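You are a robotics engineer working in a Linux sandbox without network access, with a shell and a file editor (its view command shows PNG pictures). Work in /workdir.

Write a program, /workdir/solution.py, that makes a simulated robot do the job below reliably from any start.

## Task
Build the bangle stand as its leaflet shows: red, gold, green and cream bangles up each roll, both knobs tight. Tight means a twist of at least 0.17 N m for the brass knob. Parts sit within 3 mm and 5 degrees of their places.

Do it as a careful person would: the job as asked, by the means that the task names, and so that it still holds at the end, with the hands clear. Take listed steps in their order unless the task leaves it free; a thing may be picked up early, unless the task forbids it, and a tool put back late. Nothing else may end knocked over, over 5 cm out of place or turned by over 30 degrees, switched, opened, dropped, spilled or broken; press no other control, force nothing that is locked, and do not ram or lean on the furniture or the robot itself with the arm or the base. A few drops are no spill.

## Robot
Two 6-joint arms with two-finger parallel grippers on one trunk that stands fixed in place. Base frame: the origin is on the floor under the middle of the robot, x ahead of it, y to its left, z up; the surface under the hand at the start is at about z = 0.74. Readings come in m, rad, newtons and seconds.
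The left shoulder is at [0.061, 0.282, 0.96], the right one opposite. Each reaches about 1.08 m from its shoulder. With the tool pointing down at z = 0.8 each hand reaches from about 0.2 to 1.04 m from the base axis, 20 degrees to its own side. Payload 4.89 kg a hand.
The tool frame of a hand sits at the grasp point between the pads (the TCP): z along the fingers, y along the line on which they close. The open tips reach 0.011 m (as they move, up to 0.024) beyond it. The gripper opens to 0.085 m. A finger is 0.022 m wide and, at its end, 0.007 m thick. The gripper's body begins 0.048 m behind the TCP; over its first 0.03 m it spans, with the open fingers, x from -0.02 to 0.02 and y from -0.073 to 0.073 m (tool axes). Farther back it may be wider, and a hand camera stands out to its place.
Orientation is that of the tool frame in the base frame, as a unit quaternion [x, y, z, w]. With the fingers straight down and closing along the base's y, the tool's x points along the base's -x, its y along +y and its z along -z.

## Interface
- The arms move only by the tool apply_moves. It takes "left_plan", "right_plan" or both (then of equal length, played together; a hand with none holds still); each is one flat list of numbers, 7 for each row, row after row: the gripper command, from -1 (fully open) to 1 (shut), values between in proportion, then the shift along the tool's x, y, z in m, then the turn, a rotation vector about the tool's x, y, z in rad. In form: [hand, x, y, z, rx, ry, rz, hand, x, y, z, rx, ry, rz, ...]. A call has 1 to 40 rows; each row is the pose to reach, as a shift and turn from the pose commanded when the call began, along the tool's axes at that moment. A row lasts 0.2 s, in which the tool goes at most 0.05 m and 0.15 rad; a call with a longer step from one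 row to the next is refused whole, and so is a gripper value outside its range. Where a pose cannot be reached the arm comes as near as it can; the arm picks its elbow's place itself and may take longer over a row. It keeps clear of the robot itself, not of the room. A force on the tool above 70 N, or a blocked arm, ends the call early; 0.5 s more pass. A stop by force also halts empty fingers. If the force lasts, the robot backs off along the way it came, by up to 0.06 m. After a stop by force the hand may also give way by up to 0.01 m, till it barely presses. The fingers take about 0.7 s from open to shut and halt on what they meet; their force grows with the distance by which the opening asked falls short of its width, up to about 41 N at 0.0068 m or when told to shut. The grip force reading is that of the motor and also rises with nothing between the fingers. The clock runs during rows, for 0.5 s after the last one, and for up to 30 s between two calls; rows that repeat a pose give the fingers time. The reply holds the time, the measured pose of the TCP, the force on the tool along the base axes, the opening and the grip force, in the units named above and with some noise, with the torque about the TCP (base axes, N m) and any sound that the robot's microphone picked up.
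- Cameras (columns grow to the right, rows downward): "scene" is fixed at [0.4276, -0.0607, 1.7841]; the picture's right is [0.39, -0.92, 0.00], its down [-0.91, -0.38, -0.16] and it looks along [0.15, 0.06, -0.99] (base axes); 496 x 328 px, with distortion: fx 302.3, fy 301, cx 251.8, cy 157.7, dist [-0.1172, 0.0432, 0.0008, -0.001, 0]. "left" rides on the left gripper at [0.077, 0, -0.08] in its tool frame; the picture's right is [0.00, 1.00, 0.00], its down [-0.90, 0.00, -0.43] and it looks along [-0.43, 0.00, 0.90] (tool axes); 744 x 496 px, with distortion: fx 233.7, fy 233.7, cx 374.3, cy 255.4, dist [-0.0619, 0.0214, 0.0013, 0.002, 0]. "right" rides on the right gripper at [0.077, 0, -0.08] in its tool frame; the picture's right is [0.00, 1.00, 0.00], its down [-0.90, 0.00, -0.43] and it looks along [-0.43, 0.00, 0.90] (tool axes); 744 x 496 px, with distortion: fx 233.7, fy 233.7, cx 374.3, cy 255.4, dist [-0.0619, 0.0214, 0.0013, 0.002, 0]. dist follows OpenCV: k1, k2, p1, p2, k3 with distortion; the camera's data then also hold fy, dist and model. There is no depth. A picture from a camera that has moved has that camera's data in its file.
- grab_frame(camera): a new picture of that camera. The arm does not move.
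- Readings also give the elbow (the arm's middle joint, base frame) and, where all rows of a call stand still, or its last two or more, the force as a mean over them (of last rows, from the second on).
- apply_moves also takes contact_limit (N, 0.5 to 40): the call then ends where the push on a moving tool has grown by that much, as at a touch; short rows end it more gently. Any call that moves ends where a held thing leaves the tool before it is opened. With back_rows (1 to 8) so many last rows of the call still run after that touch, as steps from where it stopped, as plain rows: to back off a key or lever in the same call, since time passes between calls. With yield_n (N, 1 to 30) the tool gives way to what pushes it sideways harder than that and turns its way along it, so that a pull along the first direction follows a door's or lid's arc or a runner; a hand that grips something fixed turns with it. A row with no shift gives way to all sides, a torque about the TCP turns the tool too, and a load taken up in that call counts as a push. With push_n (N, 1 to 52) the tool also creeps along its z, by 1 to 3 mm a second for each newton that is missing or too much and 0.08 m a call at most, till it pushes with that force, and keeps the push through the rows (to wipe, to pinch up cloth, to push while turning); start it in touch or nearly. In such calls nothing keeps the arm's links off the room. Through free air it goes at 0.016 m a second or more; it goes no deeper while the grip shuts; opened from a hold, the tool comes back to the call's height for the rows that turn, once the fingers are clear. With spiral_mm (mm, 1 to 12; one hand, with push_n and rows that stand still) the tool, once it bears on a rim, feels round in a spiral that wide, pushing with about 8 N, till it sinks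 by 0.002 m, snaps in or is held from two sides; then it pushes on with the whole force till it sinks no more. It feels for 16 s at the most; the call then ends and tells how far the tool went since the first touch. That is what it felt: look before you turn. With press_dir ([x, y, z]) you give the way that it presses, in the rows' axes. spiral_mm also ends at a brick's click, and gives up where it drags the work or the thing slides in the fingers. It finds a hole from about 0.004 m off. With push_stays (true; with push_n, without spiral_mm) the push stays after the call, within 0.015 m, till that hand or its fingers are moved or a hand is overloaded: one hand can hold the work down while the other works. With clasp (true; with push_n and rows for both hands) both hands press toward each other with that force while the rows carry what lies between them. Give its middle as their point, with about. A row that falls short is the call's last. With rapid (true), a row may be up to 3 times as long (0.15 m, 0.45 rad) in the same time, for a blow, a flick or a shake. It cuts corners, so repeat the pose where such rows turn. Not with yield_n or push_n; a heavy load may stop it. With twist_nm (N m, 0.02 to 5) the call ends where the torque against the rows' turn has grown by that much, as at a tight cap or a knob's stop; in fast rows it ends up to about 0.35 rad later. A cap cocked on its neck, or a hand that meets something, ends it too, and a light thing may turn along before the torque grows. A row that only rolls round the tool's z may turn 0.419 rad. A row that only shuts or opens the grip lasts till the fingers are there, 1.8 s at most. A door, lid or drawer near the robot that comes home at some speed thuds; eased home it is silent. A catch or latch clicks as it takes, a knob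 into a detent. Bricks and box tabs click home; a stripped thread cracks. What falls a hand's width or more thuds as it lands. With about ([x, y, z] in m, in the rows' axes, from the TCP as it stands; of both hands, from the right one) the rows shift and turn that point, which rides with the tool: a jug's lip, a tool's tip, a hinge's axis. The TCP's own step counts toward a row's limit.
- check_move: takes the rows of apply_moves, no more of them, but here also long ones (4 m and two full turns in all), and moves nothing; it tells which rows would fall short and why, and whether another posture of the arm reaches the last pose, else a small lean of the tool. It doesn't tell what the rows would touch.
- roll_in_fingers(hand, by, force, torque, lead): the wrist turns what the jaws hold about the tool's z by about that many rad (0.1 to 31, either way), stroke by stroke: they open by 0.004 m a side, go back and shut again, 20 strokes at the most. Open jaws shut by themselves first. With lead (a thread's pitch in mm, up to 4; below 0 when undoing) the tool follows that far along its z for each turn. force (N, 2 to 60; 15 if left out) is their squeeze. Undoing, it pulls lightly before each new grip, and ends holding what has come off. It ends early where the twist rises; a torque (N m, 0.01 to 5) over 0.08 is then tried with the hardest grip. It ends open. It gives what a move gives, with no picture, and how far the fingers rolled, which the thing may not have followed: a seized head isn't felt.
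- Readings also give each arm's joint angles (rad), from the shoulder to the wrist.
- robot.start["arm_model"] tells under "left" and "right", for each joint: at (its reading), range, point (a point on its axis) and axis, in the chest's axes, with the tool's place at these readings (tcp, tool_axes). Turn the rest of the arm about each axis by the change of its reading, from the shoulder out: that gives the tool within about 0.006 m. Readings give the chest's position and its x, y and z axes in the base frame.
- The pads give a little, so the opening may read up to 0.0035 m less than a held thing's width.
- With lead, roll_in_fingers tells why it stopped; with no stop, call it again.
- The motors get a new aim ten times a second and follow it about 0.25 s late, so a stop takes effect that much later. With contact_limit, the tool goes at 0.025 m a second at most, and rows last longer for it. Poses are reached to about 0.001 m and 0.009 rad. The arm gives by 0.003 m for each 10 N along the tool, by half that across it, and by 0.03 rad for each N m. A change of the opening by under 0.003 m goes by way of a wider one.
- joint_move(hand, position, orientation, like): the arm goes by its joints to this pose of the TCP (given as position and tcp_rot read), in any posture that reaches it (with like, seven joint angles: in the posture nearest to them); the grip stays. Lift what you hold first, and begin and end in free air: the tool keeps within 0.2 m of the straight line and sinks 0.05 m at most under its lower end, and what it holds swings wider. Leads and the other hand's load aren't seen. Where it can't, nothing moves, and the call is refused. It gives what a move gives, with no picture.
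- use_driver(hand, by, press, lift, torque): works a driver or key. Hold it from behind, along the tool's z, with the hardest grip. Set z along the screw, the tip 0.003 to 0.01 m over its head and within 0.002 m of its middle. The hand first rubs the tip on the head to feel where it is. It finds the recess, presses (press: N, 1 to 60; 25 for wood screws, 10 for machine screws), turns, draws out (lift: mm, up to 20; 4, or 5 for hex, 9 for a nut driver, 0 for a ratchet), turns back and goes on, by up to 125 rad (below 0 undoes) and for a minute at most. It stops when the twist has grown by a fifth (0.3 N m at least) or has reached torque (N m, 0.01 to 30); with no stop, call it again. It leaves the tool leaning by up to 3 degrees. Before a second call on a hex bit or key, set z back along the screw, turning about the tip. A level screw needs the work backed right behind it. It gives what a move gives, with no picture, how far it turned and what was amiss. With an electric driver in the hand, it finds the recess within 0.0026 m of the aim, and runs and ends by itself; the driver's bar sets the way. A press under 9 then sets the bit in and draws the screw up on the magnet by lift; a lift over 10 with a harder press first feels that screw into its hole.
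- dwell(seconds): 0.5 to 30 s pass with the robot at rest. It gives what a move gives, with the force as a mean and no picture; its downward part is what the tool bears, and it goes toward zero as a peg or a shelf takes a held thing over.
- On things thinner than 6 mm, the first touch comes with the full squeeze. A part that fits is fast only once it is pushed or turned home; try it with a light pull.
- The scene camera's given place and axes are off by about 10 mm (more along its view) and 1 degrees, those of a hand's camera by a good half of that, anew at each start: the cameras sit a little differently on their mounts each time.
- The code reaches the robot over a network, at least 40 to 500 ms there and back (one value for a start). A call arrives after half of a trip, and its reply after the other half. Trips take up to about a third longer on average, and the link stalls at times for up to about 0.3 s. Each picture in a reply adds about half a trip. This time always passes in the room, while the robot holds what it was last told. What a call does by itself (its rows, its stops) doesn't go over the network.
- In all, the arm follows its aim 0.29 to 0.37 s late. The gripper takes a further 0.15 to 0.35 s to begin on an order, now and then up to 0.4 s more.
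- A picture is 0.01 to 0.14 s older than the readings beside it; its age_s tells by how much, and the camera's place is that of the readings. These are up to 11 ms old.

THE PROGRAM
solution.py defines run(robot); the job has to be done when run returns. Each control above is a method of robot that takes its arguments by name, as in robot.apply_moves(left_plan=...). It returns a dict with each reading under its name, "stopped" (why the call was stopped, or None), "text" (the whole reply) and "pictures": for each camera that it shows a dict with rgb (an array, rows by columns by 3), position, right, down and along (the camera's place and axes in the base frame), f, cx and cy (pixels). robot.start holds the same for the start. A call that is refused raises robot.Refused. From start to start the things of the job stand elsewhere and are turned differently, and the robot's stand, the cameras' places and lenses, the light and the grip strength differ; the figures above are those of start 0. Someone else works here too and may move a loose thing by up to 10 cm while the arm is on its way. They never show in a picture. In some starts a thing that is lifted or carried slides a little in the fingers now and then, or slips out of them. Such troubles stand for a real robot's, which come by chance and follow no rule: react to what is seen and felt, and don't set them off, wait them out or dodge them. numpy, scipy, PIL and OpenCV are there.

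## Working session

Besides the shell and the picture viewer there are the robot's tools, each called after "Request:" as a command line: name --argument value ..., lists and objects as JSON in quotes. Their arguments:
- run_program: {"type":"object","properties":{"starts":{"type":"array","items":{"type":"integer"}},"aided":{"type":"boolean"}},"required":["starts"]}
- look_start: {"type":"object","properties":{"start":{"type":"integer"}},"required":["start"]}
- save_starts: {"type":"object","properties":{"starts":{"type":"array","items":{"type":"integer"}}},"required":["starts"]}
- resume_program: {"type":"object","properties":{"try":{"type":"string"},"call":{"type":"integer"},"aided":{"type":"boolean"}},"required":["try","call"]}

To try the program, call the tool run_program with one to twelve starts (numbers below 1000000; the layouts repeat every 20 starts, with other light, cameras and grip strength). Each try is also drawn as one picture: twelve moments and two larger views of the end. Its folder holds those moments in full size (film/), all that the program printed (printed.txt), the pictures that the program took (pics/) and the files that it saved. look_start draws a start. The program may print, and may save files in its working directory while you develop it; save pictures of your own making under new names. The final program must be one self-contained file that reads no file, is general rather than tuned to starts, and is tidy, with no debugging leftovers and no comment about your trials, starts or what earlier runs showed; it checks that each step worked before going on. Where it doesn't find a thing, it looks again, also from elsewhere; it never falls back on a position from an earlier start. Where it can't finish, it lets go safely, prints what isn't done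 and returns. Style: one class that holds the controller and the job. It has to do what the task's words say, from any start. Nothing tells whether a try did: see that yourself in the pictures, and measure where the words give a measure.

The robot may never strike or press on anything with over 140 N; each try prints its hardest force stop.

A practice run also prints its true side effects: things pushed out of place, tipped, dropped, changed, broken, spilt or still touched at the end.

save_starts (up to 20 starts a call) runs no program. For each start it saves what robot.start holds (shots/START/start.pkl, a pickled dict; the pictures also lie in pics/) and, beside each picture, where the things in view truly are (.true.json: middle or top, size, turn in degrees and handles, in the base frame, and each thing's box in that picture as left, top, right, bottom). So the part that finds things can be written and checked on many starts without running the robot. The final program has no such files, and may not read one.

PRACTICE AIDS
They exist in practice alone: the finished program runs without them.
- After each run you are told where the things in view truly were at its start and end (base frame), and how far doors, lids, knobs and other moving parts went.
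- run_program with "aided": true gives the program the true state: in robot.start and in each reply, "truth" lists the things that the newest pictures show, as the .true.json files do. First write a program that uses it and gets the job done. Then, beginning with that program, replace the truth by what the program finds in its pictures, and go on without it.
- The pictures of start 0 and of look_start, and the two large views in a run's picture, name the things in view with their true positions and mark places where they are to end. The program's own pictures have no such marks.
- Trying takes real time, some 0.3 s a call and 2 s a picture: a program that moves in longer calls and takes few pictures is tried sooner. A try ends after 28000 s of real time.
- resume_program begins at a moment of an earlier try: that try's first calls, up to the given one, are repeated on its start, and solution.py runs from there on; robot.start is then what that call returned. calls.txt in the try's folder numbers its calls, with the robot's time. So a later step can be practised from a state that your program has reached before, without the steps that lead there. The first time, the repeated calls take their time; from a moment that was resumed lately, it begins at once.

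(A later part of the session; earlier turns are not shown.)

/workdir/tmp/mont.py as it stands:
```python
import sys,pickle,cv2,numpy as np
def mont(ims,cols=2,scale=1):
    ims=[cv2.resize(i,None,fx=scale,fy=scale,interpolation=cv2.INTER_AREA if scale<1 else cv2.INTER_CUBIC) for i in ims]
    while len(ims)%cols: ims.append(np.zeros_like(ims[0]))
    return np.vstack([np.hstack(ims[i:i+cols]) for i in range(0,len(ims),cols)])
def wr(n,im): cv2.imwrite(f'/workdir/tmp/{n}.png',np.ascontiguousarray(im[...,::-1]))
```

View /workdir/tmp/a.png

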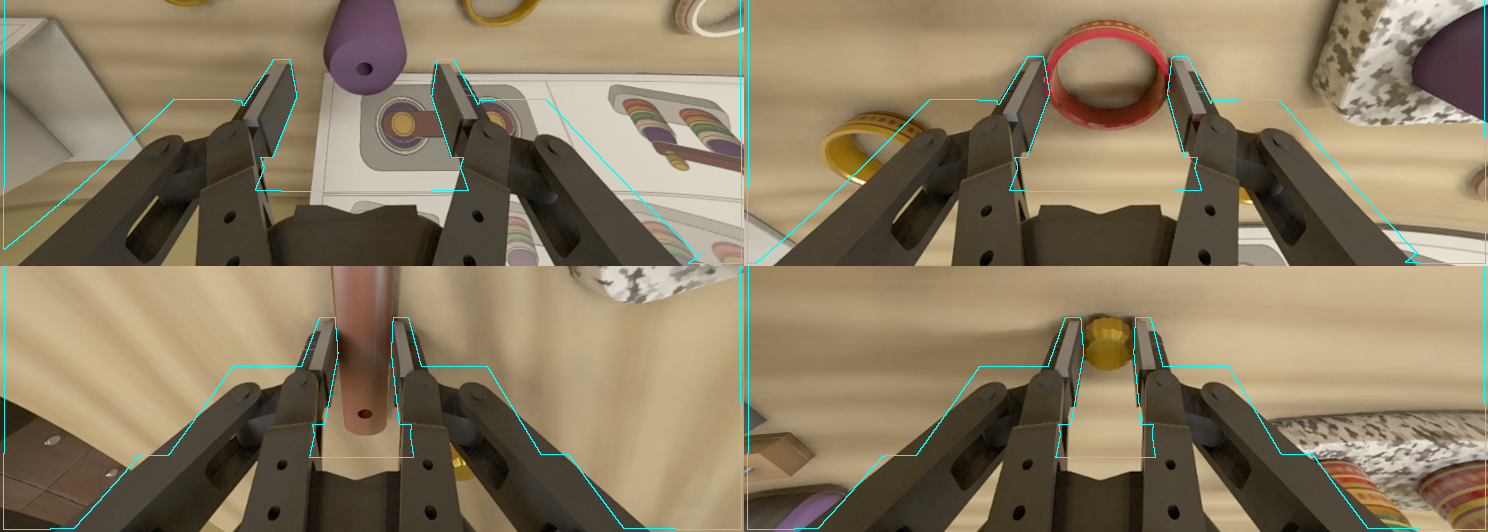

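View /workdir/tmp/b.png

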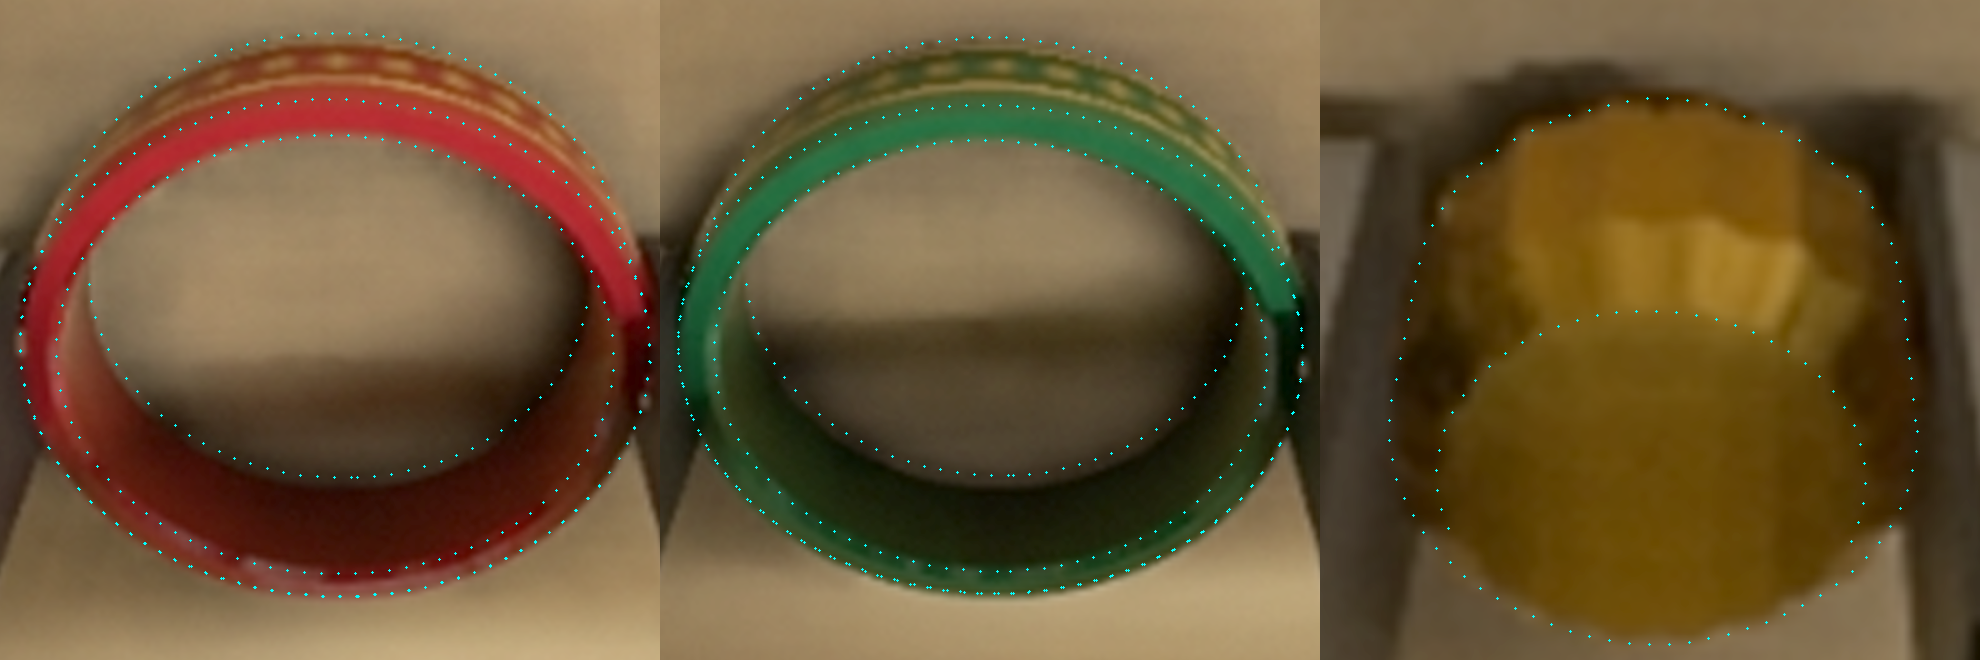

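```bash
cd /workdir && ls -la . src dev tmp | head -100 && cat src/a_head.py
```

```text
.:
total 40
drwxr-xr-x  9 agent agent 4096 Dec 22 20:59 .
drwxr-xr-x 22 root  root  4096 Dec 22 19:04 ..
drwxr-xr-x  2 agent agent 4096 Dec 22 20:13 dev
drwxr-xr-x  2 agent agent 4096 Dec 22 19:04 pics
drwxr-xr-x 29 agent agent 4096 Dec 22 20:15 runs
drwxr-xr-x 22 agent agent 4096 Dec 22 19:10 shots
-rw-r--r--  1 agent agent 3754 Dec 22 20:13 solution.py
drwxr-xr-x  2 agent agent 4096 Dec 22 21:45 src
drwxr-xr-x  3 agent agent 4096 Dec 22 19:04 start0
drwxr-xr-x  2 agent agent 4096 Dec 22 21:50 tmp

dev:
total 48
drwxr-xr-x 2 agent agent 4096 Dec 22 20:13 .
drwxr-xr-x 9 agent agent 4096 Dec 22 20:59 ..
-rw-r--r-- 1 agent agent 1427 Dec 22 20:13 e10.py
-rw-r--r-- 1 agent agent 1833 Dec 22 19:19 e2.py
-rw-r--r-- 1 agent agent 2233 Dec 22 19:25 e3.py
-rw-r--r-- 1 agent agent 1595 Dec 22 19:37 e4.py
-rw-r--r-- 1 agent agent 1349 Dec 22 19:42 e5.py
-rw-r--r-- 1 agent agent 1269 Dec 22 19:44 e6.py
-rw-r--r-- 1 agent agent  520 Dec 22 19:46 e7.py
-rw-r--r-- 1 agent agent 1609 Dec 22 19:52 e8.py
-rw-r--r-- 1 agent agent 1545 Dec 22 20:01 e9.py
-rw-r--r-- 1 agent agent 2327 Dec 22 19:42 lib0.py

src:
total 36
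drwxr-xr-x 2 agent agent  4096 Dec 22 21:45 .
drwxr-xr-x 9 agent agent  4096 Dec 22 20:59 ..
-rw-r--r-- 1 agent agent  3220 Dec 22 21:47 a_head.py
-rw-r--r-- 1 agent agent 18015 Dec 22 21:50 b_vision.py
-rw-r--r-- 1 agent agent  3995 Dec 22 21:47 c_parts.py

tmp:
total 9360
drwxr-xr-x 2 agent agent    4096 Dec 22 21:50 .
drwxr-xr-x 9 agent agent    4096 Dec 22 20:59 ..
-rw-r--r-- 1 agent agent 1038836 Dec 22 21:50 a.png
-rw-r--r-- 1 agent agent  954896 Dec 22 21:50 b.png
-rw-r--r-- 1 agent agent    3382 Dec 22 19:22 cal0.py
-rw-r--r-- 1 agent agent    1989 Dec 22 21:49 cal011.pkl
-rw-r--r-- 1 agent agent    5397 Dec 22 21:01 cal012.pkl
-rw-r--r-- 1 agent agent     208 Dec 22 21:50 cal0r.npy
-rw-r--r-- 1 agent agent    2188 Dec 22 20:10 cal1.py
-rw-r--r-- 1 agent agent    2740 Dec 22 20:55 cal2.py
-rw-r--r-- 1 agent agent    1664 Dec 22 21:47 data.py
-rw-r--r-- 1 agent agent     834 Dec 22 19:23 g0.py
-rw-r--r-- 1 agent agent    1400 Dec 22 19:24 geo.py
-rw-r--r-- 1 agent agent     275 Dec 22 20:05 l.py
-rw-r--r-- 1 agent agent 1498951 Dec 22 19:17 leaf005.png
-rw-r--r-- 1 agent agent 1369253 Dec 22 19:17 leaf008.png
-rw-r--r-- 1 agent agent     411 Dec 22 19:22 mont.py
-rw-r--r-- 1 agent agent    2336 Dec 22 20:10 mounts.pkl
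-rw-r--r-- 1 agent agent 2287767 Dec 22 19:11 scenes0.png
-rw-r--r-- 1 agent agent 2317692 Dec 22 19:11 scenes1.png
-rw-r--r-- 1 agent agent    1165 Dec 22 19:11 survey.py
-rw-r--r-- 1 agent agent     940 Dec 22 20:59 t1.py
-rw-r--r-- 1 agent agent    1741 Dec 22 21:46 t2.py
-rw-r--r-- 1 agent agent    1491 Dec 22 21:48 t3.py
-rw-r--r-- 1 agent agent    1771 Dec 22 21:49 t4.py
-rw-r--r-- 1 agent agent    1227 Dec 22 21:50 t5.py
-rw-r--r-- 1 agent agent    1224 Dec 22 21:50 t6.py
-rw-r--r-- 1 agent agent     261 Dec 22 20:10 truth.py
-rw-r--r-- 1 agent agent    2139 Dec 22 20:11 v.py
-rw-r--r-- 1 agent agent    2685 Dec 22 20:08 vis0.py
-rw-r--r-- 1 agent agent     216 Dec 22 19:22 x0.npy
"""Builds the bangle stand: two rolls, four colours of bangles, the bar and two tight knobs.

Everything is measured with the hand cameras, which are first calibrated on the speckles of the
granite base.  Positions are in the robot's base axes, with heights counted from the table top.
"""
from types import SimpleNamespace as Record

import cv2
import numpy as np
from scipy.optimize import least_squares
from scipy.spatial.transform import Rotation

UP = np.array([0.0, 0.0, 1.0])
LEVEL = Rotation.identity()

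# The robot.
TABLE_HEIGHT = 0.74
CAMERA_PLACE = np.array([0.077, 0.0, -0.08])
CAMERA_TURN = Rotation.from_euler("xyz", [-25.5, 0, 90], degrees=True)
FULL_GAP = 0.085

# The stand.
BASE_TOP = 0.022
ROD_TOP = 0.124
ROD_OFFSET = 0.052
COLOURS = ("red", "gold", "green", "cream")


# ---------------------------------------------------------------------------------- shapes, poses

def solid(profile, core=(0.0, 0.0), bore=0.0, holes=(0.0,)):
    """A body made of (radius, height) rings round a rectangular core, with holes along its x."""
    angles = (np.arange(48) + 0.5) * np.pi / 24
    circle = np.c_[np.cos(angles), np.sin(angles)]
    rings = [np.c_[r * circle + np.sign(circle) * core, np.full(48, z)] for r, z in profile]
    return Record(rings=rings, circle=circle, core=np.array(core), bore=bore,
                  holes=holes if bore else (), half=profile[-1][1],
                  radius=max(r for r, _ in profile), thin=bore > profile[-1][1])


SHAPES = {
    "base": solid([(0.020, -0.011), (0.020, 0.011)], core=(0.080, 0.026)),
    "rod": solid([(0.0035, -0.051), (0.0035, 0.0505), (0.003, 0.051)]),
    "roll": solid([(0.0245, -0.039), (0.0245, 0.027), (0.019, 0.039)], bore=0.0045),
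    "bangle": solid([(0.0305, -0.007), (0.0305, 0.007)], bore=0.027),
    "bar": solid([(0.012, -0.006), (0.012, 0.006)], core=(0.062, 0.002), bore=0.0045,
                 holes=(-ROD_OFFSET, ROD_OFFSET)),
    "knob": solid([(0.0085, -0.011), (0.0132, -0.003), (0.0132, 0.008), (0.0105, 0.011)]),
}


def pose(centre, rot=LEVEL):
    return Record(centre=np.array(centre, float), rot=rot)


def about_z(angle):
    return Rotation.from_rotvec(angle * UP)


def heading(rot):
    x, y, _ = rot.apply([1.0, 0.0, 0.0])
    return np.arctan2(y, x)


def wrap(angle, period=2 * np.pi):
    return (angle + period / 2) % period - period / 2


def to_world(frame, points):
    return frame.centre + np.asarray(points, float) @ frame.rot.as_matrix().T


def to_frame(frame, points):
    return (np.asarray(points, float) - frame.centre) @ frame.rot.as_matrix()


def compose(outer, inner):
    return pose(to_world(outer, inner.centre), outer.rot * inner.rot)


def relative(outer, other):
    return pose(to_frame(outer, other.centre), outer.rot.inv() * other.rot)


def nudged(frame, twist):
    return pose(frame.centre + twist[:3], Rotation.from_rotvec(twist[3:]) * frame.rot)


def ramp(value, low, high):
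    return np.clip((value - low) / (high - low), 0, 1)


def pointing_down(yaw=0.0, pitch=0.0, roll=0.0):
    """Tool orientation; at yaw 0 the camera is on the robot's side, and pitch leans away from it."""
    return Rotation.from_euler("ZYX", [yaw, -pitch, roll]) * Rotation.from_quat([0, 1, 0, 0])
```

```bash
cd /workdir && cat src/b_vision.py
```

```text
# ---------------------------------------------------------------------------------------- cameras

def make_view(shot, calibration):
    """Places a picture.  The calibration holds corrections to mount, lens and table height."""
    tool = pose(shot.tool.centre - calibration[9] * UP, shot.tool.rot)
    lens = shot.lens + np.r_[calibration[[6, 6, 7, 8]], np.zeros(4)]
    camera = compose(tool, pose(CAMERA_PLACE + calibration[:3],
                                CAMERA_TURN * Rotation.from_rotvec(calibration[3:6])))
    return Record(rgb=shot.rgb, tone=shot.tone, gap=shot.gap, tool=tool, camera=camera, lens=lens,
                  edges=None)


def pinhole(view, points):
    local = to_frame(view.camera, points)
    return local[..., :2] / np.maximum(local[..., 2:], 1e-3)


def project(view, points):
    fx, fy, cx, cy, k1, k2, p1, p2 = view.lens
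    a, b = np.moveaxis(np.clip(pinhole(view, points), -3, 3), -1, 0)
    r2 = a * a + b * b
    gain = 1 + k1 * r2 + k2 * r2 * r2
    return np.stack([fx * (a * gain + 2 * p1 * a * b + p2 * (r2 + 2 * a * a)) + cx,
                     fy * (b * gain + p1 * (r2 + 2 * b * b) + 2 * p2 * a * b) + cy], -1)


def read_pixels(image, pixels, how=cv2.INTER_LINEAR):
    where = np.float32(pixels if pixels.ndim == 3 else pixels[None])
    values = cv2.remap(image, where, None, how, borderMode=cv2.BORDER_REPLICATE)
    return values if pixels.ndim == 3 else values[0]


def sample(view, image, points, how=cv2.INTER_LINEAR):
    return read_pixels(image, project(view, points), how)


def in_sight(view, points):
    """Which points lie inside the picture and are not behind the gripper."""
    pixels = project(view, points)
    rows, columns = view.rgb.shape[:2]
    clear = ((pixels > 3) & (pixels < [columns - 4, rows - 4])).all(-1)
    eye = to_frame(view.tool, view.camera.centre)
    low = clear & (pixels[..., 1] > 0.5 * rows)
    rays = to_frame(view.tool, points[low]) - eye + 1e-9
    half, tip = view.gap / 2, finger_reach(view.gap)
    boxes = [((-0.02, -0.05, -0.15), (0.02, 0.05, -0.05)),
             ((-0.038, -0.04, -0.15), (0.038, 0.04, -0.07))]
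    for side in (-1, 1):
        boxes += [((-0.012, side * (half + 0.001), -0.02), (0.012, side * (half + 0.009), tip)),
                  ((-0.019, side * (half + 0.006), -0.06), (0.019, side * (half + 0.03), -0.02))]
    blocked = np.zeros(len(rays), bool)
    for corners in boxes:
        hits = (np.array(corners)[:, None] - eye) / rays
        blocked |= hits.min(0).max(-1) < np.minimum(hits.max(0).min(-1), 1)
    clear[low] = ~blocked
    return clear


def finger_reach(gap):
    """How far the finger tips stand beyond the tool's grasp point."""
    return 0.024 - 0.013 * (gap / FULL_GAP) ** 2.5


def plane_grid(frame, half_x, half_y, step):
    """Points on the frame's xy plane; columns run along its x and rows along its y."""
    x, y = np.meshgrid(*(np.arange(-round(h / step), round(h / step) + 1) * step
                         for h in (half_x, half_y)))
    return to_world(frame, np.dstack([x, y, 0 * x]))


def log_tone(rgb):
    """Per pixel: redness and blueness against green, and brightness, all as logarithms."""
    log = np.log(cv2.GaussianBlur(np.float32(rgb), (0, 0), 0.7) + 6)
    return np.dstack([log[..., 0] - log[..., 1], log[..., 2] - log[..., 1], log.mean(2)])


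def table_tone(tone, guess=None):
    """The most common tone in the upper part of a picture, which is that of the table."""
    tones = tone[:280:3, ::3].reshape(-1, 3)
    middle = np.median(tones, axis=0) if guess is None else guess
    for radius in (0.15, 0.1, 0.07):
        near = np.hypot(*(tones - middle)[:, :2].T) < radius
        if near.mean() > 0.05:
            middle = np.median(tones[near], axis=0)
    return middle


def evidence(tone, kind):
    """From 0 to 1: how much a tone, taken relative to the table's, looks like a kind of thing."""
    red, blue = tone[..., 0], tone[..., 1]
    if kind == "roll":
        return ramp(blue, 0.3, 0.5) * ramp(red, 0.0, 0.1)
    if kind in ("knob", "rod"):
        return ramp(-blue, 0.2, 0.5) * ramp(red, -0.3, -0.15)
    if kind == "bar":
        return ramp(red + 0.6 * blue, 0.06, 0.18) * ramp(-blue, -0.55, -0.4)
    if kind == "base":
        return ramp(blue, 0.1, 0.2) * ramp(-red, 0.0, 0.08)
    warm_shade = ramp(-tone[..., 2], 0.3, 1.1)
    red = red - np.clip(red, 0, 0.12 * warm_shade)
    blue = blue - np.clip(blue, -0.28 * warm_shade, 0)
    return ramp(np.hypot(1.3 * red, blue), 0.07, 0.17)


# ------------------------------------------------------------------------------- fitting outlines

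def edge_maps(view):
    """Colour gradients relative to the local brightness, and their strength in 8 directions."""
    if view.edges is None:
        image = cv2.GaussianBlur(np.float32(view.rgb), (0, 0), 0.8)
        level = cv2.GaussianBlur(image, (0, 0), 5) + 10
        mix = np.float32([[1 / 3, 1 / 3, 1 / 3], [1, -1, 0], [0, -1, 1]])
        gx, gy = (cv2.transform(cv2.Sobel(image, -1, *order, scale=1 / 8) / level, mix)
                  for order in ((1, 0), (0, 1)))
        xx, xy, yy = ((a * b).sum(2) for a, b in ((gx, gx), (gx, gy), (gy, gy)))
        angles = np.arange(8, dtype=np.float32)[:, None, None] * np.float32(np.pi / 8)
        cos, sin = np.cos(angles), np.sin(angles)
        strength = np.sqrt(np.maximum(xx * cos * cos + 2 * xy * cos * sin + yy * sin * sin, 0))
        strength = np.maximum(strength - 0.7 * np.roll(strength, 4, axis=0), 0)
        view.edges = Record(gx=gx, gy=gy, response=strength / (strength + 0.05))
    return view.edges


def outline(view, shape, frame):
    """Visible edge points of a shape in its own frame: normals in the picture, weights and flags.

    The flags mark the silhouette, whose normals point outward.  A thin ring is best told by its rim.
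    """
    eye = to_frame(frame, view.camera.centre)
    cloud = np.vstack(shape.rings)
    hull = cv2.convexHull(np.float32(pinhole(view, to_world(frame, cloud))), returnPoints=False)
    loops = [("silhouette", cloud[hull.ravel()])]
    near = np.sign(eye[2]) * shape.half
    if abs(eye[2]) > shape.half + 0.005:
        loops.append(("face", shape.rings[-1 if near > 0 else 0]))
        for x in shape.holes:
            ring = shape.bore * shape.circle + [x, 0]
            loops.append(("hole", np.c_[ring, np.full(len(ring), near)]))
            if shape.thin:
                loops.append(("foot", np.c_[ring, np.full(len(ring), -near)]))
    border = np.float32(project(view, to_world(frame, loops[0][1])))
    spacing = max(2.0, cv2.arcLength(border, True) / 110)
    found = []
    for name, loop in loops:
        loop = np.vstack([loop, loop[:1]])
        steps = np.linalg.norm(np.diff(project(view, to_world(frame, loop)), axis=0), axis=1)
        length = np.r_[0, np.cumsum(steps)]
        marks = np.arange(0, length[-1], 2.0 if name == "hole" and not shape.thin else spacing)
        points, ahead, behind = (
            np.stack([np.interp((marks + shift) % length[-1], length, c) for c in loop.T], -1)
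            for shift in (0, 1, -1))
        along = project(view, to_world(frame, ahead)) - project(view, to_world(frame, behind))
        normals = along[:, ::-1] * [1, -1] / (np.linalg.norm(along, axis=1, keepdims=True) + 1e-9)
        keep = in_sight(view, to_world(frame, points))
        if name == "face" and not shape.thin:
            keep &= [cv2.pointPolygonTest(border, tuple(p), True) > 2
                     for p in project(view, to_world(frame, points))]
        if name == "foot":
            mouth = points + (eye - points) * 2 * near / (eye[2] + near)
            keep &= np.hypot(*mouth[:, :2].T) < shape.bore - 0.001
        weight = 1.0 if name in ("hole", "face" if shape.thin else "silhouette") else 0.3
        found.append((points[keep], normals[keep], np.full(keep.sum(), weight),
                      np.full(keep.sum(), name == "silhouette")))
    return [np.concatenate(column) for column in zip(*found)]


def outline_motion(view, shape, frame, moves):
    """The outline's pixels, normals and weights, and how the pixels shift with each move."""
    points, normals, weights, _ = outline(view, shape, frame)
    pixels = project(view, to_world(frame, points))
    shifts = [(project(view, to_world(nudged(frame, 0.01 * move), points)) - pixels) / 0.01
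              for move in moves]
    return pixels, normals, weights, np.stack(shifts, -1)


def edge_offsets(view, pixels, normals):
    """Distance along each normal to the nearest clear edge, and that edge's weight."""
    edges, steps = edge_maps(view), np.arange(-3, 3.1, 0.5)
    line = pixels[:, None] + steps[:, None] * normals[:, None]
    across = sum(read_pixels(g, line, cv2.INTER_CUBIC) * normals[:, None, axis, None]
                 for axis, g in enumerate((edges.gx, edges.gy)))
    strength = np.linalg.norm(across, axis=2)
    before, middle, after = strength[:, :-2], strength[:, 1:-1], strength[:, 2:]
    peaks = np.where((middle > before) & (middle >= after), ramp(middle, 0.012, 0.06), 0)
    best = np.arange(len(pixels)), np.argmax(peaks * np.exp(-steps[1:-1] ** 2 / 4), axis=1)
    bend = np.minimum(before - 2 * middle + after, -1e-9)[best]
    fine = np.clip(0.25 * (before - after)[best] / bend, -0.5, 0.5)
    return steps[1:-1][best[1]] + fine, peaks[best]


def fit_outline(views, shape, frame, moves):
    """Fits a shape to the edges in the views, searching within plus or minus each of the moves.

    Returns its pose and the share of the outline that lies on edges.
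    """
    moves = np.array(moves, float)
    seen = [(view, *outline_motion(view, shape, frame, moves)) for view in views]
    seen = [item for item in seen if len(item[1]) >= 10]
    if not seen:
        return frame, 0.0
    travel = np.max([np.linalg.norm(shifts, axis=1).max(0) for *_, shifts in seen], axis=0)
    counts = np.minimum(np.ceil(travel / 1.2), 13).astype(int)
    trials = np.stack(np.meshgrid(*(np.linspace(-1, 1, 2 * n + 1) for n in counts)), -1)
    trials = np.float32(trials.reshape(-1, len(moves)))
    merit = -0.03 * (trials ** 2).sum(1)
    for view, pixels, normals, weights, shifts in seen:
        response = edge_maps(view).response
        direction = np.round(np.arctan2(normals[:, 1], normals[:, 0]) * 8 / np.pi).astype(int) % 8
        x, y = (np.clip(np.float32(pixels[:, axis] + 0.5) + trials @ np.float32(shifts[:, axis].T),
                        0, response.shape[2 - axis] - 1).astype(np.int32) for axis in (0, 1))
        merit = merit + response[direction, y, x] @ weights / weights.sum() / len(seen)
    frame = nudged(frame, trials[np.argmax(merit)] @ moves)
    support = 0.0
    for tolerance in (2.0, 1.5, 1.0, 1.0):
        rows = []
        for view, *_ in seen:
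            pixels, normals, weights, shifts = outline_motion(view, shape, frame, moves)
            if len(pixels):
                rows.append((np.einsum("na,nak->nk", normals, shifts), weights,
                             *edge_offsets(view, pixels, normals)))
        if not rows:
            return frame, 0.0
        slopes, weights, offsets, clarity = (np.concatenate(column) for column in zip(*rows))
        step = np.zeros(len(moves))
        for _ in range(4):
            trust = weights * clarity / (1 + ((offsets - slopes @ step) / tolerance) ** 2) ** 2
            step = np.linalg.solve(slopes.T @ (slopes * trust[:, None]) + np.eye(len(moves)),
                                   slopes.T @ (offsets * trust))
        frame = nudged(frame, step @ moves)
        support = np.average(clarity * (np.abs(offsets - slopes @ step) < 1.2), weights=weights)
    return frame, support


def table_moves(shift, turn=0.0):
    """Moves of a thing that rests on a level surface."""
    moves = [[shift, 0, 0, 0, 0, 0], [0, shift, 0, 0, 0, 0]]
    return moves + [[0, 0, 0, 0, 0, turn]] if turn else moves


# ------------------------------------------------------------------------------- the granite base

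def speckles(view, points, step):
    grey = cv2.cvtColor(np.float32(sample(view, view.rgb, points, cv2.INTER_CUBIC)),
                        cv2.COLOR_RGB2GRAY)
    return cv2.GaussianBlur(grey, (0, 0), 0.0007 / step) - cv2.GaussianBlur(grey, (0, 0), 0.004 / step)


def best_match(image, template):
    """Correlation of the best match and its offset from the image's middle, in pixels."""
    scores = cv2.matchTemplate(image, template, cv2.TM_CCOEFF_NORMED)
    _, best, _, (x, y) = cv2.minMaxLoc(scores)
    if not (0 < x < scores.shape[1] - 1 and 0 < y < scores.shape[0] - 1):
        return 0.0, np.zeros(3)
    fine = [0.5 * (a - c) / min(a - 2 * b + c, -1e-9)
            for a, b, c in (scores[y, x - 1:x + 2], scores[y - 1:y + 2, x])]
    return best, np.array([x - scores.shape[1] // 2 + fine[0], y - scores.shape[0] // 2 + fine[1], 0])


def match_granite(view, template, frame, shift, turns, step=0.001):
    """Finds the pose of the granite's top face from a template of its speckles."""
    half_y, half_x = np.array(template.shape) // 2 * step + shift
    best = 0.0, frame
    for turn in turns:
        trial = pose(frame.centre, about_z(turn) * frame.rot)
        image = speckles(view, plane_grid(trial, half_x, half_y, step), step)
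        score, offset = best_match(image, template)
        if score > best[0]:
            best = score, pose(to_world(trial, offset * step), trial.rot)
    return best


def footprint_filter(shape, yaw, step, margin):
    """Kernel that takes the mean over a shape's footprint less that over a band round it."""
    size = shape.radius + shape.core.max() + margin + 0.012
    local = plane_grid(pose([0, 0, 0], about_z(-yaw)), size, size, step)[..., :2]
    distance = np.linalg.norm(np.maximum(np.abs(local) - shape.core, 0), axis=-1) - shape.radius
    inside, outside = distance < 0, (distance > margin) & (distance < margin + 0.01)
    if shape.thin:
        inside, outside = inside & (distance > -0.004), outside | (distance < -0.015)
    return np.float32(inside / inside.sum() - outside / outside.sum())


def find_base(view):
    """The likeliest pose of the granite's top face in a view, with a score up to 1."""
    step = 0.002
    points = plane_grid(pose([*view.camera.centre[:2], BASE_TOP]), 0.4, 0.5, step)
    tone = sample(view, view.tone, points)
    grain = cv2.blur(np.abs(tone[..., 2] - cv2.blur(tone[..., 2], (5, 5))), (5, 5))
    granite = np.float32(evidence(tone, "base") * ramp(grain, 0.02, 0.07) * in_sight(view, points))
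    found = []
    for yaw in np.radians(np.arange(0, 180, 4)):
        scores = cv2.filter2D(granite, -1, footprint_filter(SHAPES["base"], yaw, step, 0.008))
        _, score, _, (x, y) = cv2.minMaxLoc(scores)
        found.append((score, pose(points[y, x], about_z(yaw))))
    return max(found, key=lambda item: item[0])


def granite_marks(views, reference, top, shift, turns):
    """Follows a grid of small granite patches from the reference view through all views."""
    step, half, slack = 0.0005, 20, 10
    marks = np.array([[30 * i, 28 * j, 0] for i in range(-5, 6) for j in range(-2, 3)])
    whole = speckles(reference, plane_grid(top, 0.08, 0.032, 0.001), 0.001)
    sharp = speckles(reference, plane_grid(top, 0.1, 0.05, step), step)
    corners = marks[:, :2] + np.array(sharp.shape[::-1]) // 2

    def window(image, x, y, size):
        return image[y - size:y + size + 1, x - size:x + size + 1]

    sightings = []
    for view in views:
        score, there = match_granite(view, whole, top, shift, turns)
        image = speckles(view, plane_grid(there, 0.1, 0.05, step), step)
        scores, offsets = zip(*(best_match(window(image, x, y, half + slack),
                                           window(sharp, x, y, half)) for x, y in corners))
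        good = np.flatnonzero((np.array(scores) > 0.7) & (score > 0.25))
        sightings.append((good, project(view, to_world(there, (marks + offsets) * step))[good]))
    return to_world(top, marks * step), sightings


def calibrate(shots):
    """Fits the calibration to pictures of the base; the first of them shows it well.

    Returns the calibration and the pose of the granite's top face, or None.
    """
    calibration = np.zeros(10)
    doubt = np.array([0.02] * 3 + [0.03] * 3 + [1, 1, 1, 0.02])
    for shift, turns in ((0.05, np.radians(np.arange(-8, 9, 2))), (0.015, [0]), (0.005, [0])):
        views = [make_view(shot, calibration) for shot in shots]
        _, top = find_base(views[0])
        marks, sightings = granite_marks(views, views[0], top, shift, turns)
        if sum(len(good) >= 15 for good, _ in sightings) < 6:
            return None

        def residuals(values):
            points = marks + np.c_[values[10:].reshape(-1, 2), np.zeros(len(marks))]
            misses = [(project(make_view(shot, values[:10]), points[good]) - pixels).ravel()
                      for shot, (good, pixels) in zip(shots, sightings)]
            return np.concatenate(misses + [0.3 * values[:10] / doubt, values[10:]])

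        result = least_squares(residuals, np.r_[calibration, np.zeros(2 * len(marks))],
                               loss="soft_l1", f_scale=0.3, x_scale="jac", max_nfev=25)
        calibration = result.x[:10]
    return (calibration, top) if np.median(np.abs(result.fun)) < 0.25 else None


def measure_stand(views, top):
    """Refines the pose of the granite's top face, so that the rods stand on its x axis."""
    slab, _ = fit_outline(views, SHAPES["base"], pose(top.centre - BASE_TOP / 2 * UP, top.rot),
                          table_moves(0.006, 0.06))
    rods = []
    for side in (-1, 1):
        middle = to_world(slab, [side * ROD_OFFSET, 0, ROD_TOP / 2])
        rod, support = fit_outline(views, SHAPES["rod"], pose(middle), table_moves(0.002))
        if support < 0.4:
            return None
        rods.append(rod.centre[:2])
    span = rods[1] - rods[0]
    if abs(np.hypot(*span) - 2 * ROD_OFFSET) > 0.002:
        return None
    return pose([*np.mean(rods, axis=0), BASE_TOP], about_z(np.arctan2(span[1], span[0])))
```

```bash
cd /workdir && cat src/c_parts.py && cat tmp/data.py && cat dev/lib0.py && cat dev/e10.py
```

```text
# -------------------------------------------------------------------------------- the loose parts

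def propose(view, kind, around, reach):
    """Rough poses where parts of a kind may stand upright on the table, the likeliest first."""
    shape, step = SHAPES[kind], 0.002
    ground = plane_grid(pose([*around[:2], 0]), reach, reach, step)
    levels = {"roll": (0.003, 0.066), "knob": (0.008, 0.019)}.get(kind, (0.003, 0.011))
    likeness = np.min([evidence(sample(view, view.tone, ground + z * UP), kind) for z in levels], 0)
    likeness = np.float32(likeness * in_sight(view, ground + shape.half * UP))
    yaws = np.radians(np.arange(0, 180, 6)) if kind == "bar" else [0.0]
    scores = np.array([cv2.filter2D(likeness, -1, footprint_filter(shape, yaw, step, 0.005))
                       for yaw in yaws])
    best = scores.max(0)
    rows, columns = np.nonzero((best > 0.25) & (best == cv2.dilate(best, np.ones((13, 13)))))
    order = np.argsort(-best[rows, columns])[:16 if kind == "bangle" else 6]
    return [pose(ground[y, x] + shape.half * UP, about_z(yaws[scores[:, y, x].argmax()]))
            for y, x in zip(rows[order], columns[order])]


def tones_beside(view, shape, frame):
    """Tones just inside and just outside a shape's silhouette."""
    points, normals, _, silhouette = outline(view, shape, frame)
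    if silhouette.sum() < 10:
        return None
    pixels = project(view, to_world(frame, points[silhouette]))
    scale = view.lens[0] / np.linalg.norm(frame.centre - view.camera.centre)
    inward = scale * (0.0017 if shape.thin else 0.004)
    return [read_pixels(view.tone, pixels + shift * normals[silhouette])
            for shift in (-inward, 2 + scale * 0.004)]


def bangle_colours(view, frame):
    """How much a bangle's rim and inner wall look like each of the four colours."""
    shape = SHAPES["bangle"]
    eye = to_frame(frame, view.camera.centre)
    near = np.sign(eye[2]) * shape.half
    far_side = shape.circle[shape.circle @ eye[:2] < -0.5 * np.hypot(*eye[:2])]
    points = to_world(frame, np.vstack(
        [np.c_[0.0287 * shape.circle, np.full(len(shape.circle), near)]]
        + [np.c_[shape.bore * far_side, np.full(len(far_side), z * near)] for z in (0.5, 0, -0.3)]))
    points = points[in_sight(view, points)]
    if len(points) < 10:
        return np.zeros(4)
    red, blue, _ = sample(view, view.tone, points).T
    vivid = [ramp(np.percentile(red + np.minimum(blue, 0), 75), 0.05, 0.25),
             ramp(np.percentile(-blue, 75), 0.12, 0.35),
             ramp(np.percentile(-red, 75), 0.17, 0.35)]
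    vivid[1] *= 1 - vivid[2]
    return np.array(vivid + [1 - max(vivid)])


def judge_part(view, kind, frame, support):
    """From 0 to 1: how surely a fitted outline is a whole part of this kind."""
    tones = tones_beside(view, SHAPES[kind], frame)
    if tones is None:
        return 0.0
    inside, outside = tones
    whole = in_sight(view, to_world(frame, np.vstack(SHAPES[kind].rings))).mean()
    contrast = evidence(inside, kind).mean() - evidence(outside, kind).mean()
    on_table = 1 - evidence(outside, "anything").mean()
    if kind == "bangle":
        hole = sample(view, view.tone, plane_grid(frame, 0.009, 0.009, 0.003))
        contrast = min(contrast, 1 - evidence(hole, "anything").mean())
    return support * ramp(contrast, 0, 0.5) * ramp(on_table, 0.15, 0.4) * ramp(whole, 0.6, 0.95)


def find_parts(view, kind, around, reach):
    """The parts of a kind that stand upright on the table within reach of a point."""
    parts = []
    for guess in propose(view, kind, around, reach):
        moves = table_moves(0.006, 0.1 if kind == "bar" else 0)
        frame, support = fit_outline([view], SHAPES[kind], guess, moves)
        score = judge_part(view, kind, frame, support)
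        if score > 0.2:
            colours = bangle_colours(view, frame) if kind == "bangle" else np.zeros(4)
            parts.append(Record(kind=kind, pose=frame, score=score, colours=colours))
    return parts

import sys,time; sys.path.insert(0,'/workdir/tmp')
from mont import *
exec(open('/workdir/src/a_head.py').read()+open('/workdir/src/b_vision.py').read()+(open('/workdir/src/c_parts.py').read() if __import__('os').path.exists('/workdir/src/c_parts.py') else ''))
np.set_printoptions(suppress=True,linewidth=200)
def shots_of(L,h):
    Ls=[l for l in L if l['hand']==h]
    Rp=[Rotation.from_matrix(np.array([l['pic']['right'],l['pic']['down'],l['pic']['along']]).T)*CAMERA_TURN.inv() for l in Ls]
    tp=np.array([np.array(l['pic']['position'])-R.apply(CAMERA_PLACE) for l,R in zip(Ls,Rp)])
    dR=Rotation.from_rotvec(np.median([(Rotation.from_quat(l['last'][h+'_tcp_rot'])*b.inv()).as_rotvec() for l,b in zip(Ls,Rp)],0))
    dt=np.median(np.array([l['last'][h+'_position'] for l in Ls])-tp,0)
    out=[];ref=None
    for l,R,t in zip(Ls,Rp,tp):
        p=l['pic']; tone=log_tone(p['rgb']); tt=table_tone(tone,ref)
        if ref is None: ref=tt
        out.append(Record(rgb=p['rgb'],tone=tone-tt,tt=tt,gap=l['last'][h+'_finger_gap'],tool=pose(t+dt-TABLE_HEIGHT*UP,dR*R),lens=np.array([p['f'],p['fy'],p['cx']-0.5,p['cy']-0.5,*p['dist'][:4]]),tag=l['tag'],truth=l['truth']))
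    return out
def draw(v,shape,fr,im=None,sc=4,half=60):
    c=project(v,fr.centre); x0,y0=(c-half).astype(int)
    if im is None:
        im=cv2.warpAffine(v.rgb,np.float32([[sc,0,(0.5-x0)*sc-0.5],[0,sc,(0.5-y0)*sc-0.5]]),(2*half*sc,2*half*sc),flags=cv2.INTER_CUBIC)
        im=(255*(im/255.)**0.75).astype(np.uint8)
    P,n,w,s=outline(v,shape,fr)
    for p in project(v,to_world(fr,P)): cv2.circle(im,tuple(np.round((p-[x0,y0]+0.5)*sc-0.5).astype(int)),1,(0,255,255),-1)
    return im
import numpy as np, cv2, json, pickle, os
from scipy.spatial.transform import Rotation as Ro

def down(yaw, pitch=0.0, roll=0.0):
    return Ro.from_euler('z', yaw, degrees=True) * Ro.from_euler('y', -pitch, degrees=True) * Ro.from_euler('x', roll, degrees=True) * Ro.from_quat([0,1,0,0])

class C:
    def __init__(s, robot):
        s.r = robot; s.last = robot.start; s.grip = {'left': -1, 'right': -1}
        s.cmd = {h: s.pose(h) for h in s.grip}; s.log=[]
    def pose(s, h):
        return np.array(s.last[h+'_position']), Ro.from_quat(s.last[h+'_tcp_rot'])
    def rep(s,h,tag):
        p,R=s.pose(h); pc,Rc=s.cmd[h]; L=s.last
        print(tag,h,'t',L.get('clock'),'p',np.round(p,4),'err',np.round((p-pc)*1000,1),'rot',np.round((R*Rc.inv()).as_rotvec()*1000,0),'F',L[h+'_ft_force'],'T',L[h+'_ft_torque'],'gap',L[h+'_finger_gap'],L[h+'_gripper_force'],(L['stopped'] or '')[:30])
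        extra=[l for l in L['text'].split('\n') if not l.startswith(('left_','right_','chest','clock','left joints','right joints','stopped in row'))]
        if extra: print('   TEXT',extra)
    def go(s, h, p=None, R=None, v=0.04, hold=0, **kw):
        p0, R0 = s.cmd[h]
        R = R0 if R is None else R
        p = p0 if p is None else np.array(p,float)
        d = R0.inv().apply(p-p0); w = (R0.inv()*R).as_rotvec()
        n = int(max(1, np.ceil(np.linalg.norm(d)/v), np.ceil(np.linalg.norm(w)/0.14)))
        rows = []
        for i in list(range(1, n+1))+[n]*hold:
            rows += [s.grip[h], *(d*i/n), *(w*i/n)]
        s.last = s.r.apply_moves(**{h+'_plan': [float(x) for x in rows]}, **kw)
        s.cmd[h]=(p,R)
        s.rep(h,'go')
        pm=s.pose(h)[0]
        if s.last['stopped'] and np.linalg.norm(p-p0)>1e-6:
            e=(p-p0)/np.linalg.norm(p-p0); s.cmd[h]=(p0+e*((pm-p0)@e),R)
    def rel(s,h,d,**kw): s.go(h,s.cmd[h][0]+np.array(d),**kw)
    def fingers(s,h,gap):
        s.grip[h]=float(np.clip(1-2*gap/0.085,-1,1)); s.go(h,hold=2)
    def dwell(s,h,t=0.5):
        s.last=s.r.dwell(seconds=t); s.rep(h,'dwell')
    def shot(s, h, tag=''):
        r = s.r.grab_frame(camera=h)
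        s.log.append(dict(tag=tag,hand=h,pic=r['pictures'][h],truth=r.get('truth'),last={k:v for k,v in s.last.items() if k not in('pictures',)}))
        return r
    def save(s):
        pickle.dump(s.log,open('log.pkl','wb'))
def run(robot):
    c = C(robot); c.rep=lambda *a:None
    T=robot.start['truth']
    B=np.array([t for t in T if t['name']=='granite base'][0]['centre'][:2]+[0.762])
    park={'left':[0.42,0.45,1.05],'right':[0.42,-0.45,1.05]}
    def margin(sg,p,R):
        w=p-0.242*R.apply([0,0,1]); rho=np.sqrt((w[0]-0.06)**2+(w[1]-0.42*sg)**2-0.134**2)-0.1
        return 0.817-np.hypot(rho,w[2]-0.96)
    def view(h,sg,target,yaw,pitch,roll,height,ahead,tag):
        R=down(yaw,pitch,roll); cam=R.apply([0.077,0,-0.08]); f=np.array([np.cos(np.radians(yaw)),np.sin(np.radians(yaw)),0])
        p=np.array(target)+[0,0,height]-ahead*f-cam
        while margin(sg,p,R)<0.015:
            d=np.array([0.06-p[0],0.42*sg-p[1],0]); p+=0.005*d/np.linalg.norm(d)
        c.go(h,p,R,hold=2); c.shot(h,tag)
        if c.last['stopped']: print(tag,c.last['stopped'])
    c.go('right',park['right'])
    for h,sg in [('left',1),('right',-1)]:
        view(h,sg,[0.42,0.2*sg,0.74],0,0,0,0.38,0,'survey')
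        view(h,sg,[0.74,0.27*sg,0.74],0,0,0,0.38,0,'survey')
        for a in [(0,0,0,0.36,0.08),(-70*sg,0,0,0.25,0.06),(0,0,25,0.26,0.06),(0,0,0,0.22,0.06),(0,25,0,0.2,0.13),(0,0,-25,0.26,0.06),(70*sg,0,0,0.25,0.06)]:
            view(h,sg,B,*a,'cal')
        c.go(h,park[h],down(0))
    r=robot.check_move(left_plan=[-1,-0.7,0,0,0,0,0]); print({k:v for k,v in r.items() if k!='truth'})
    print(robot.start['arm_model']['left'])
    c.save()
```

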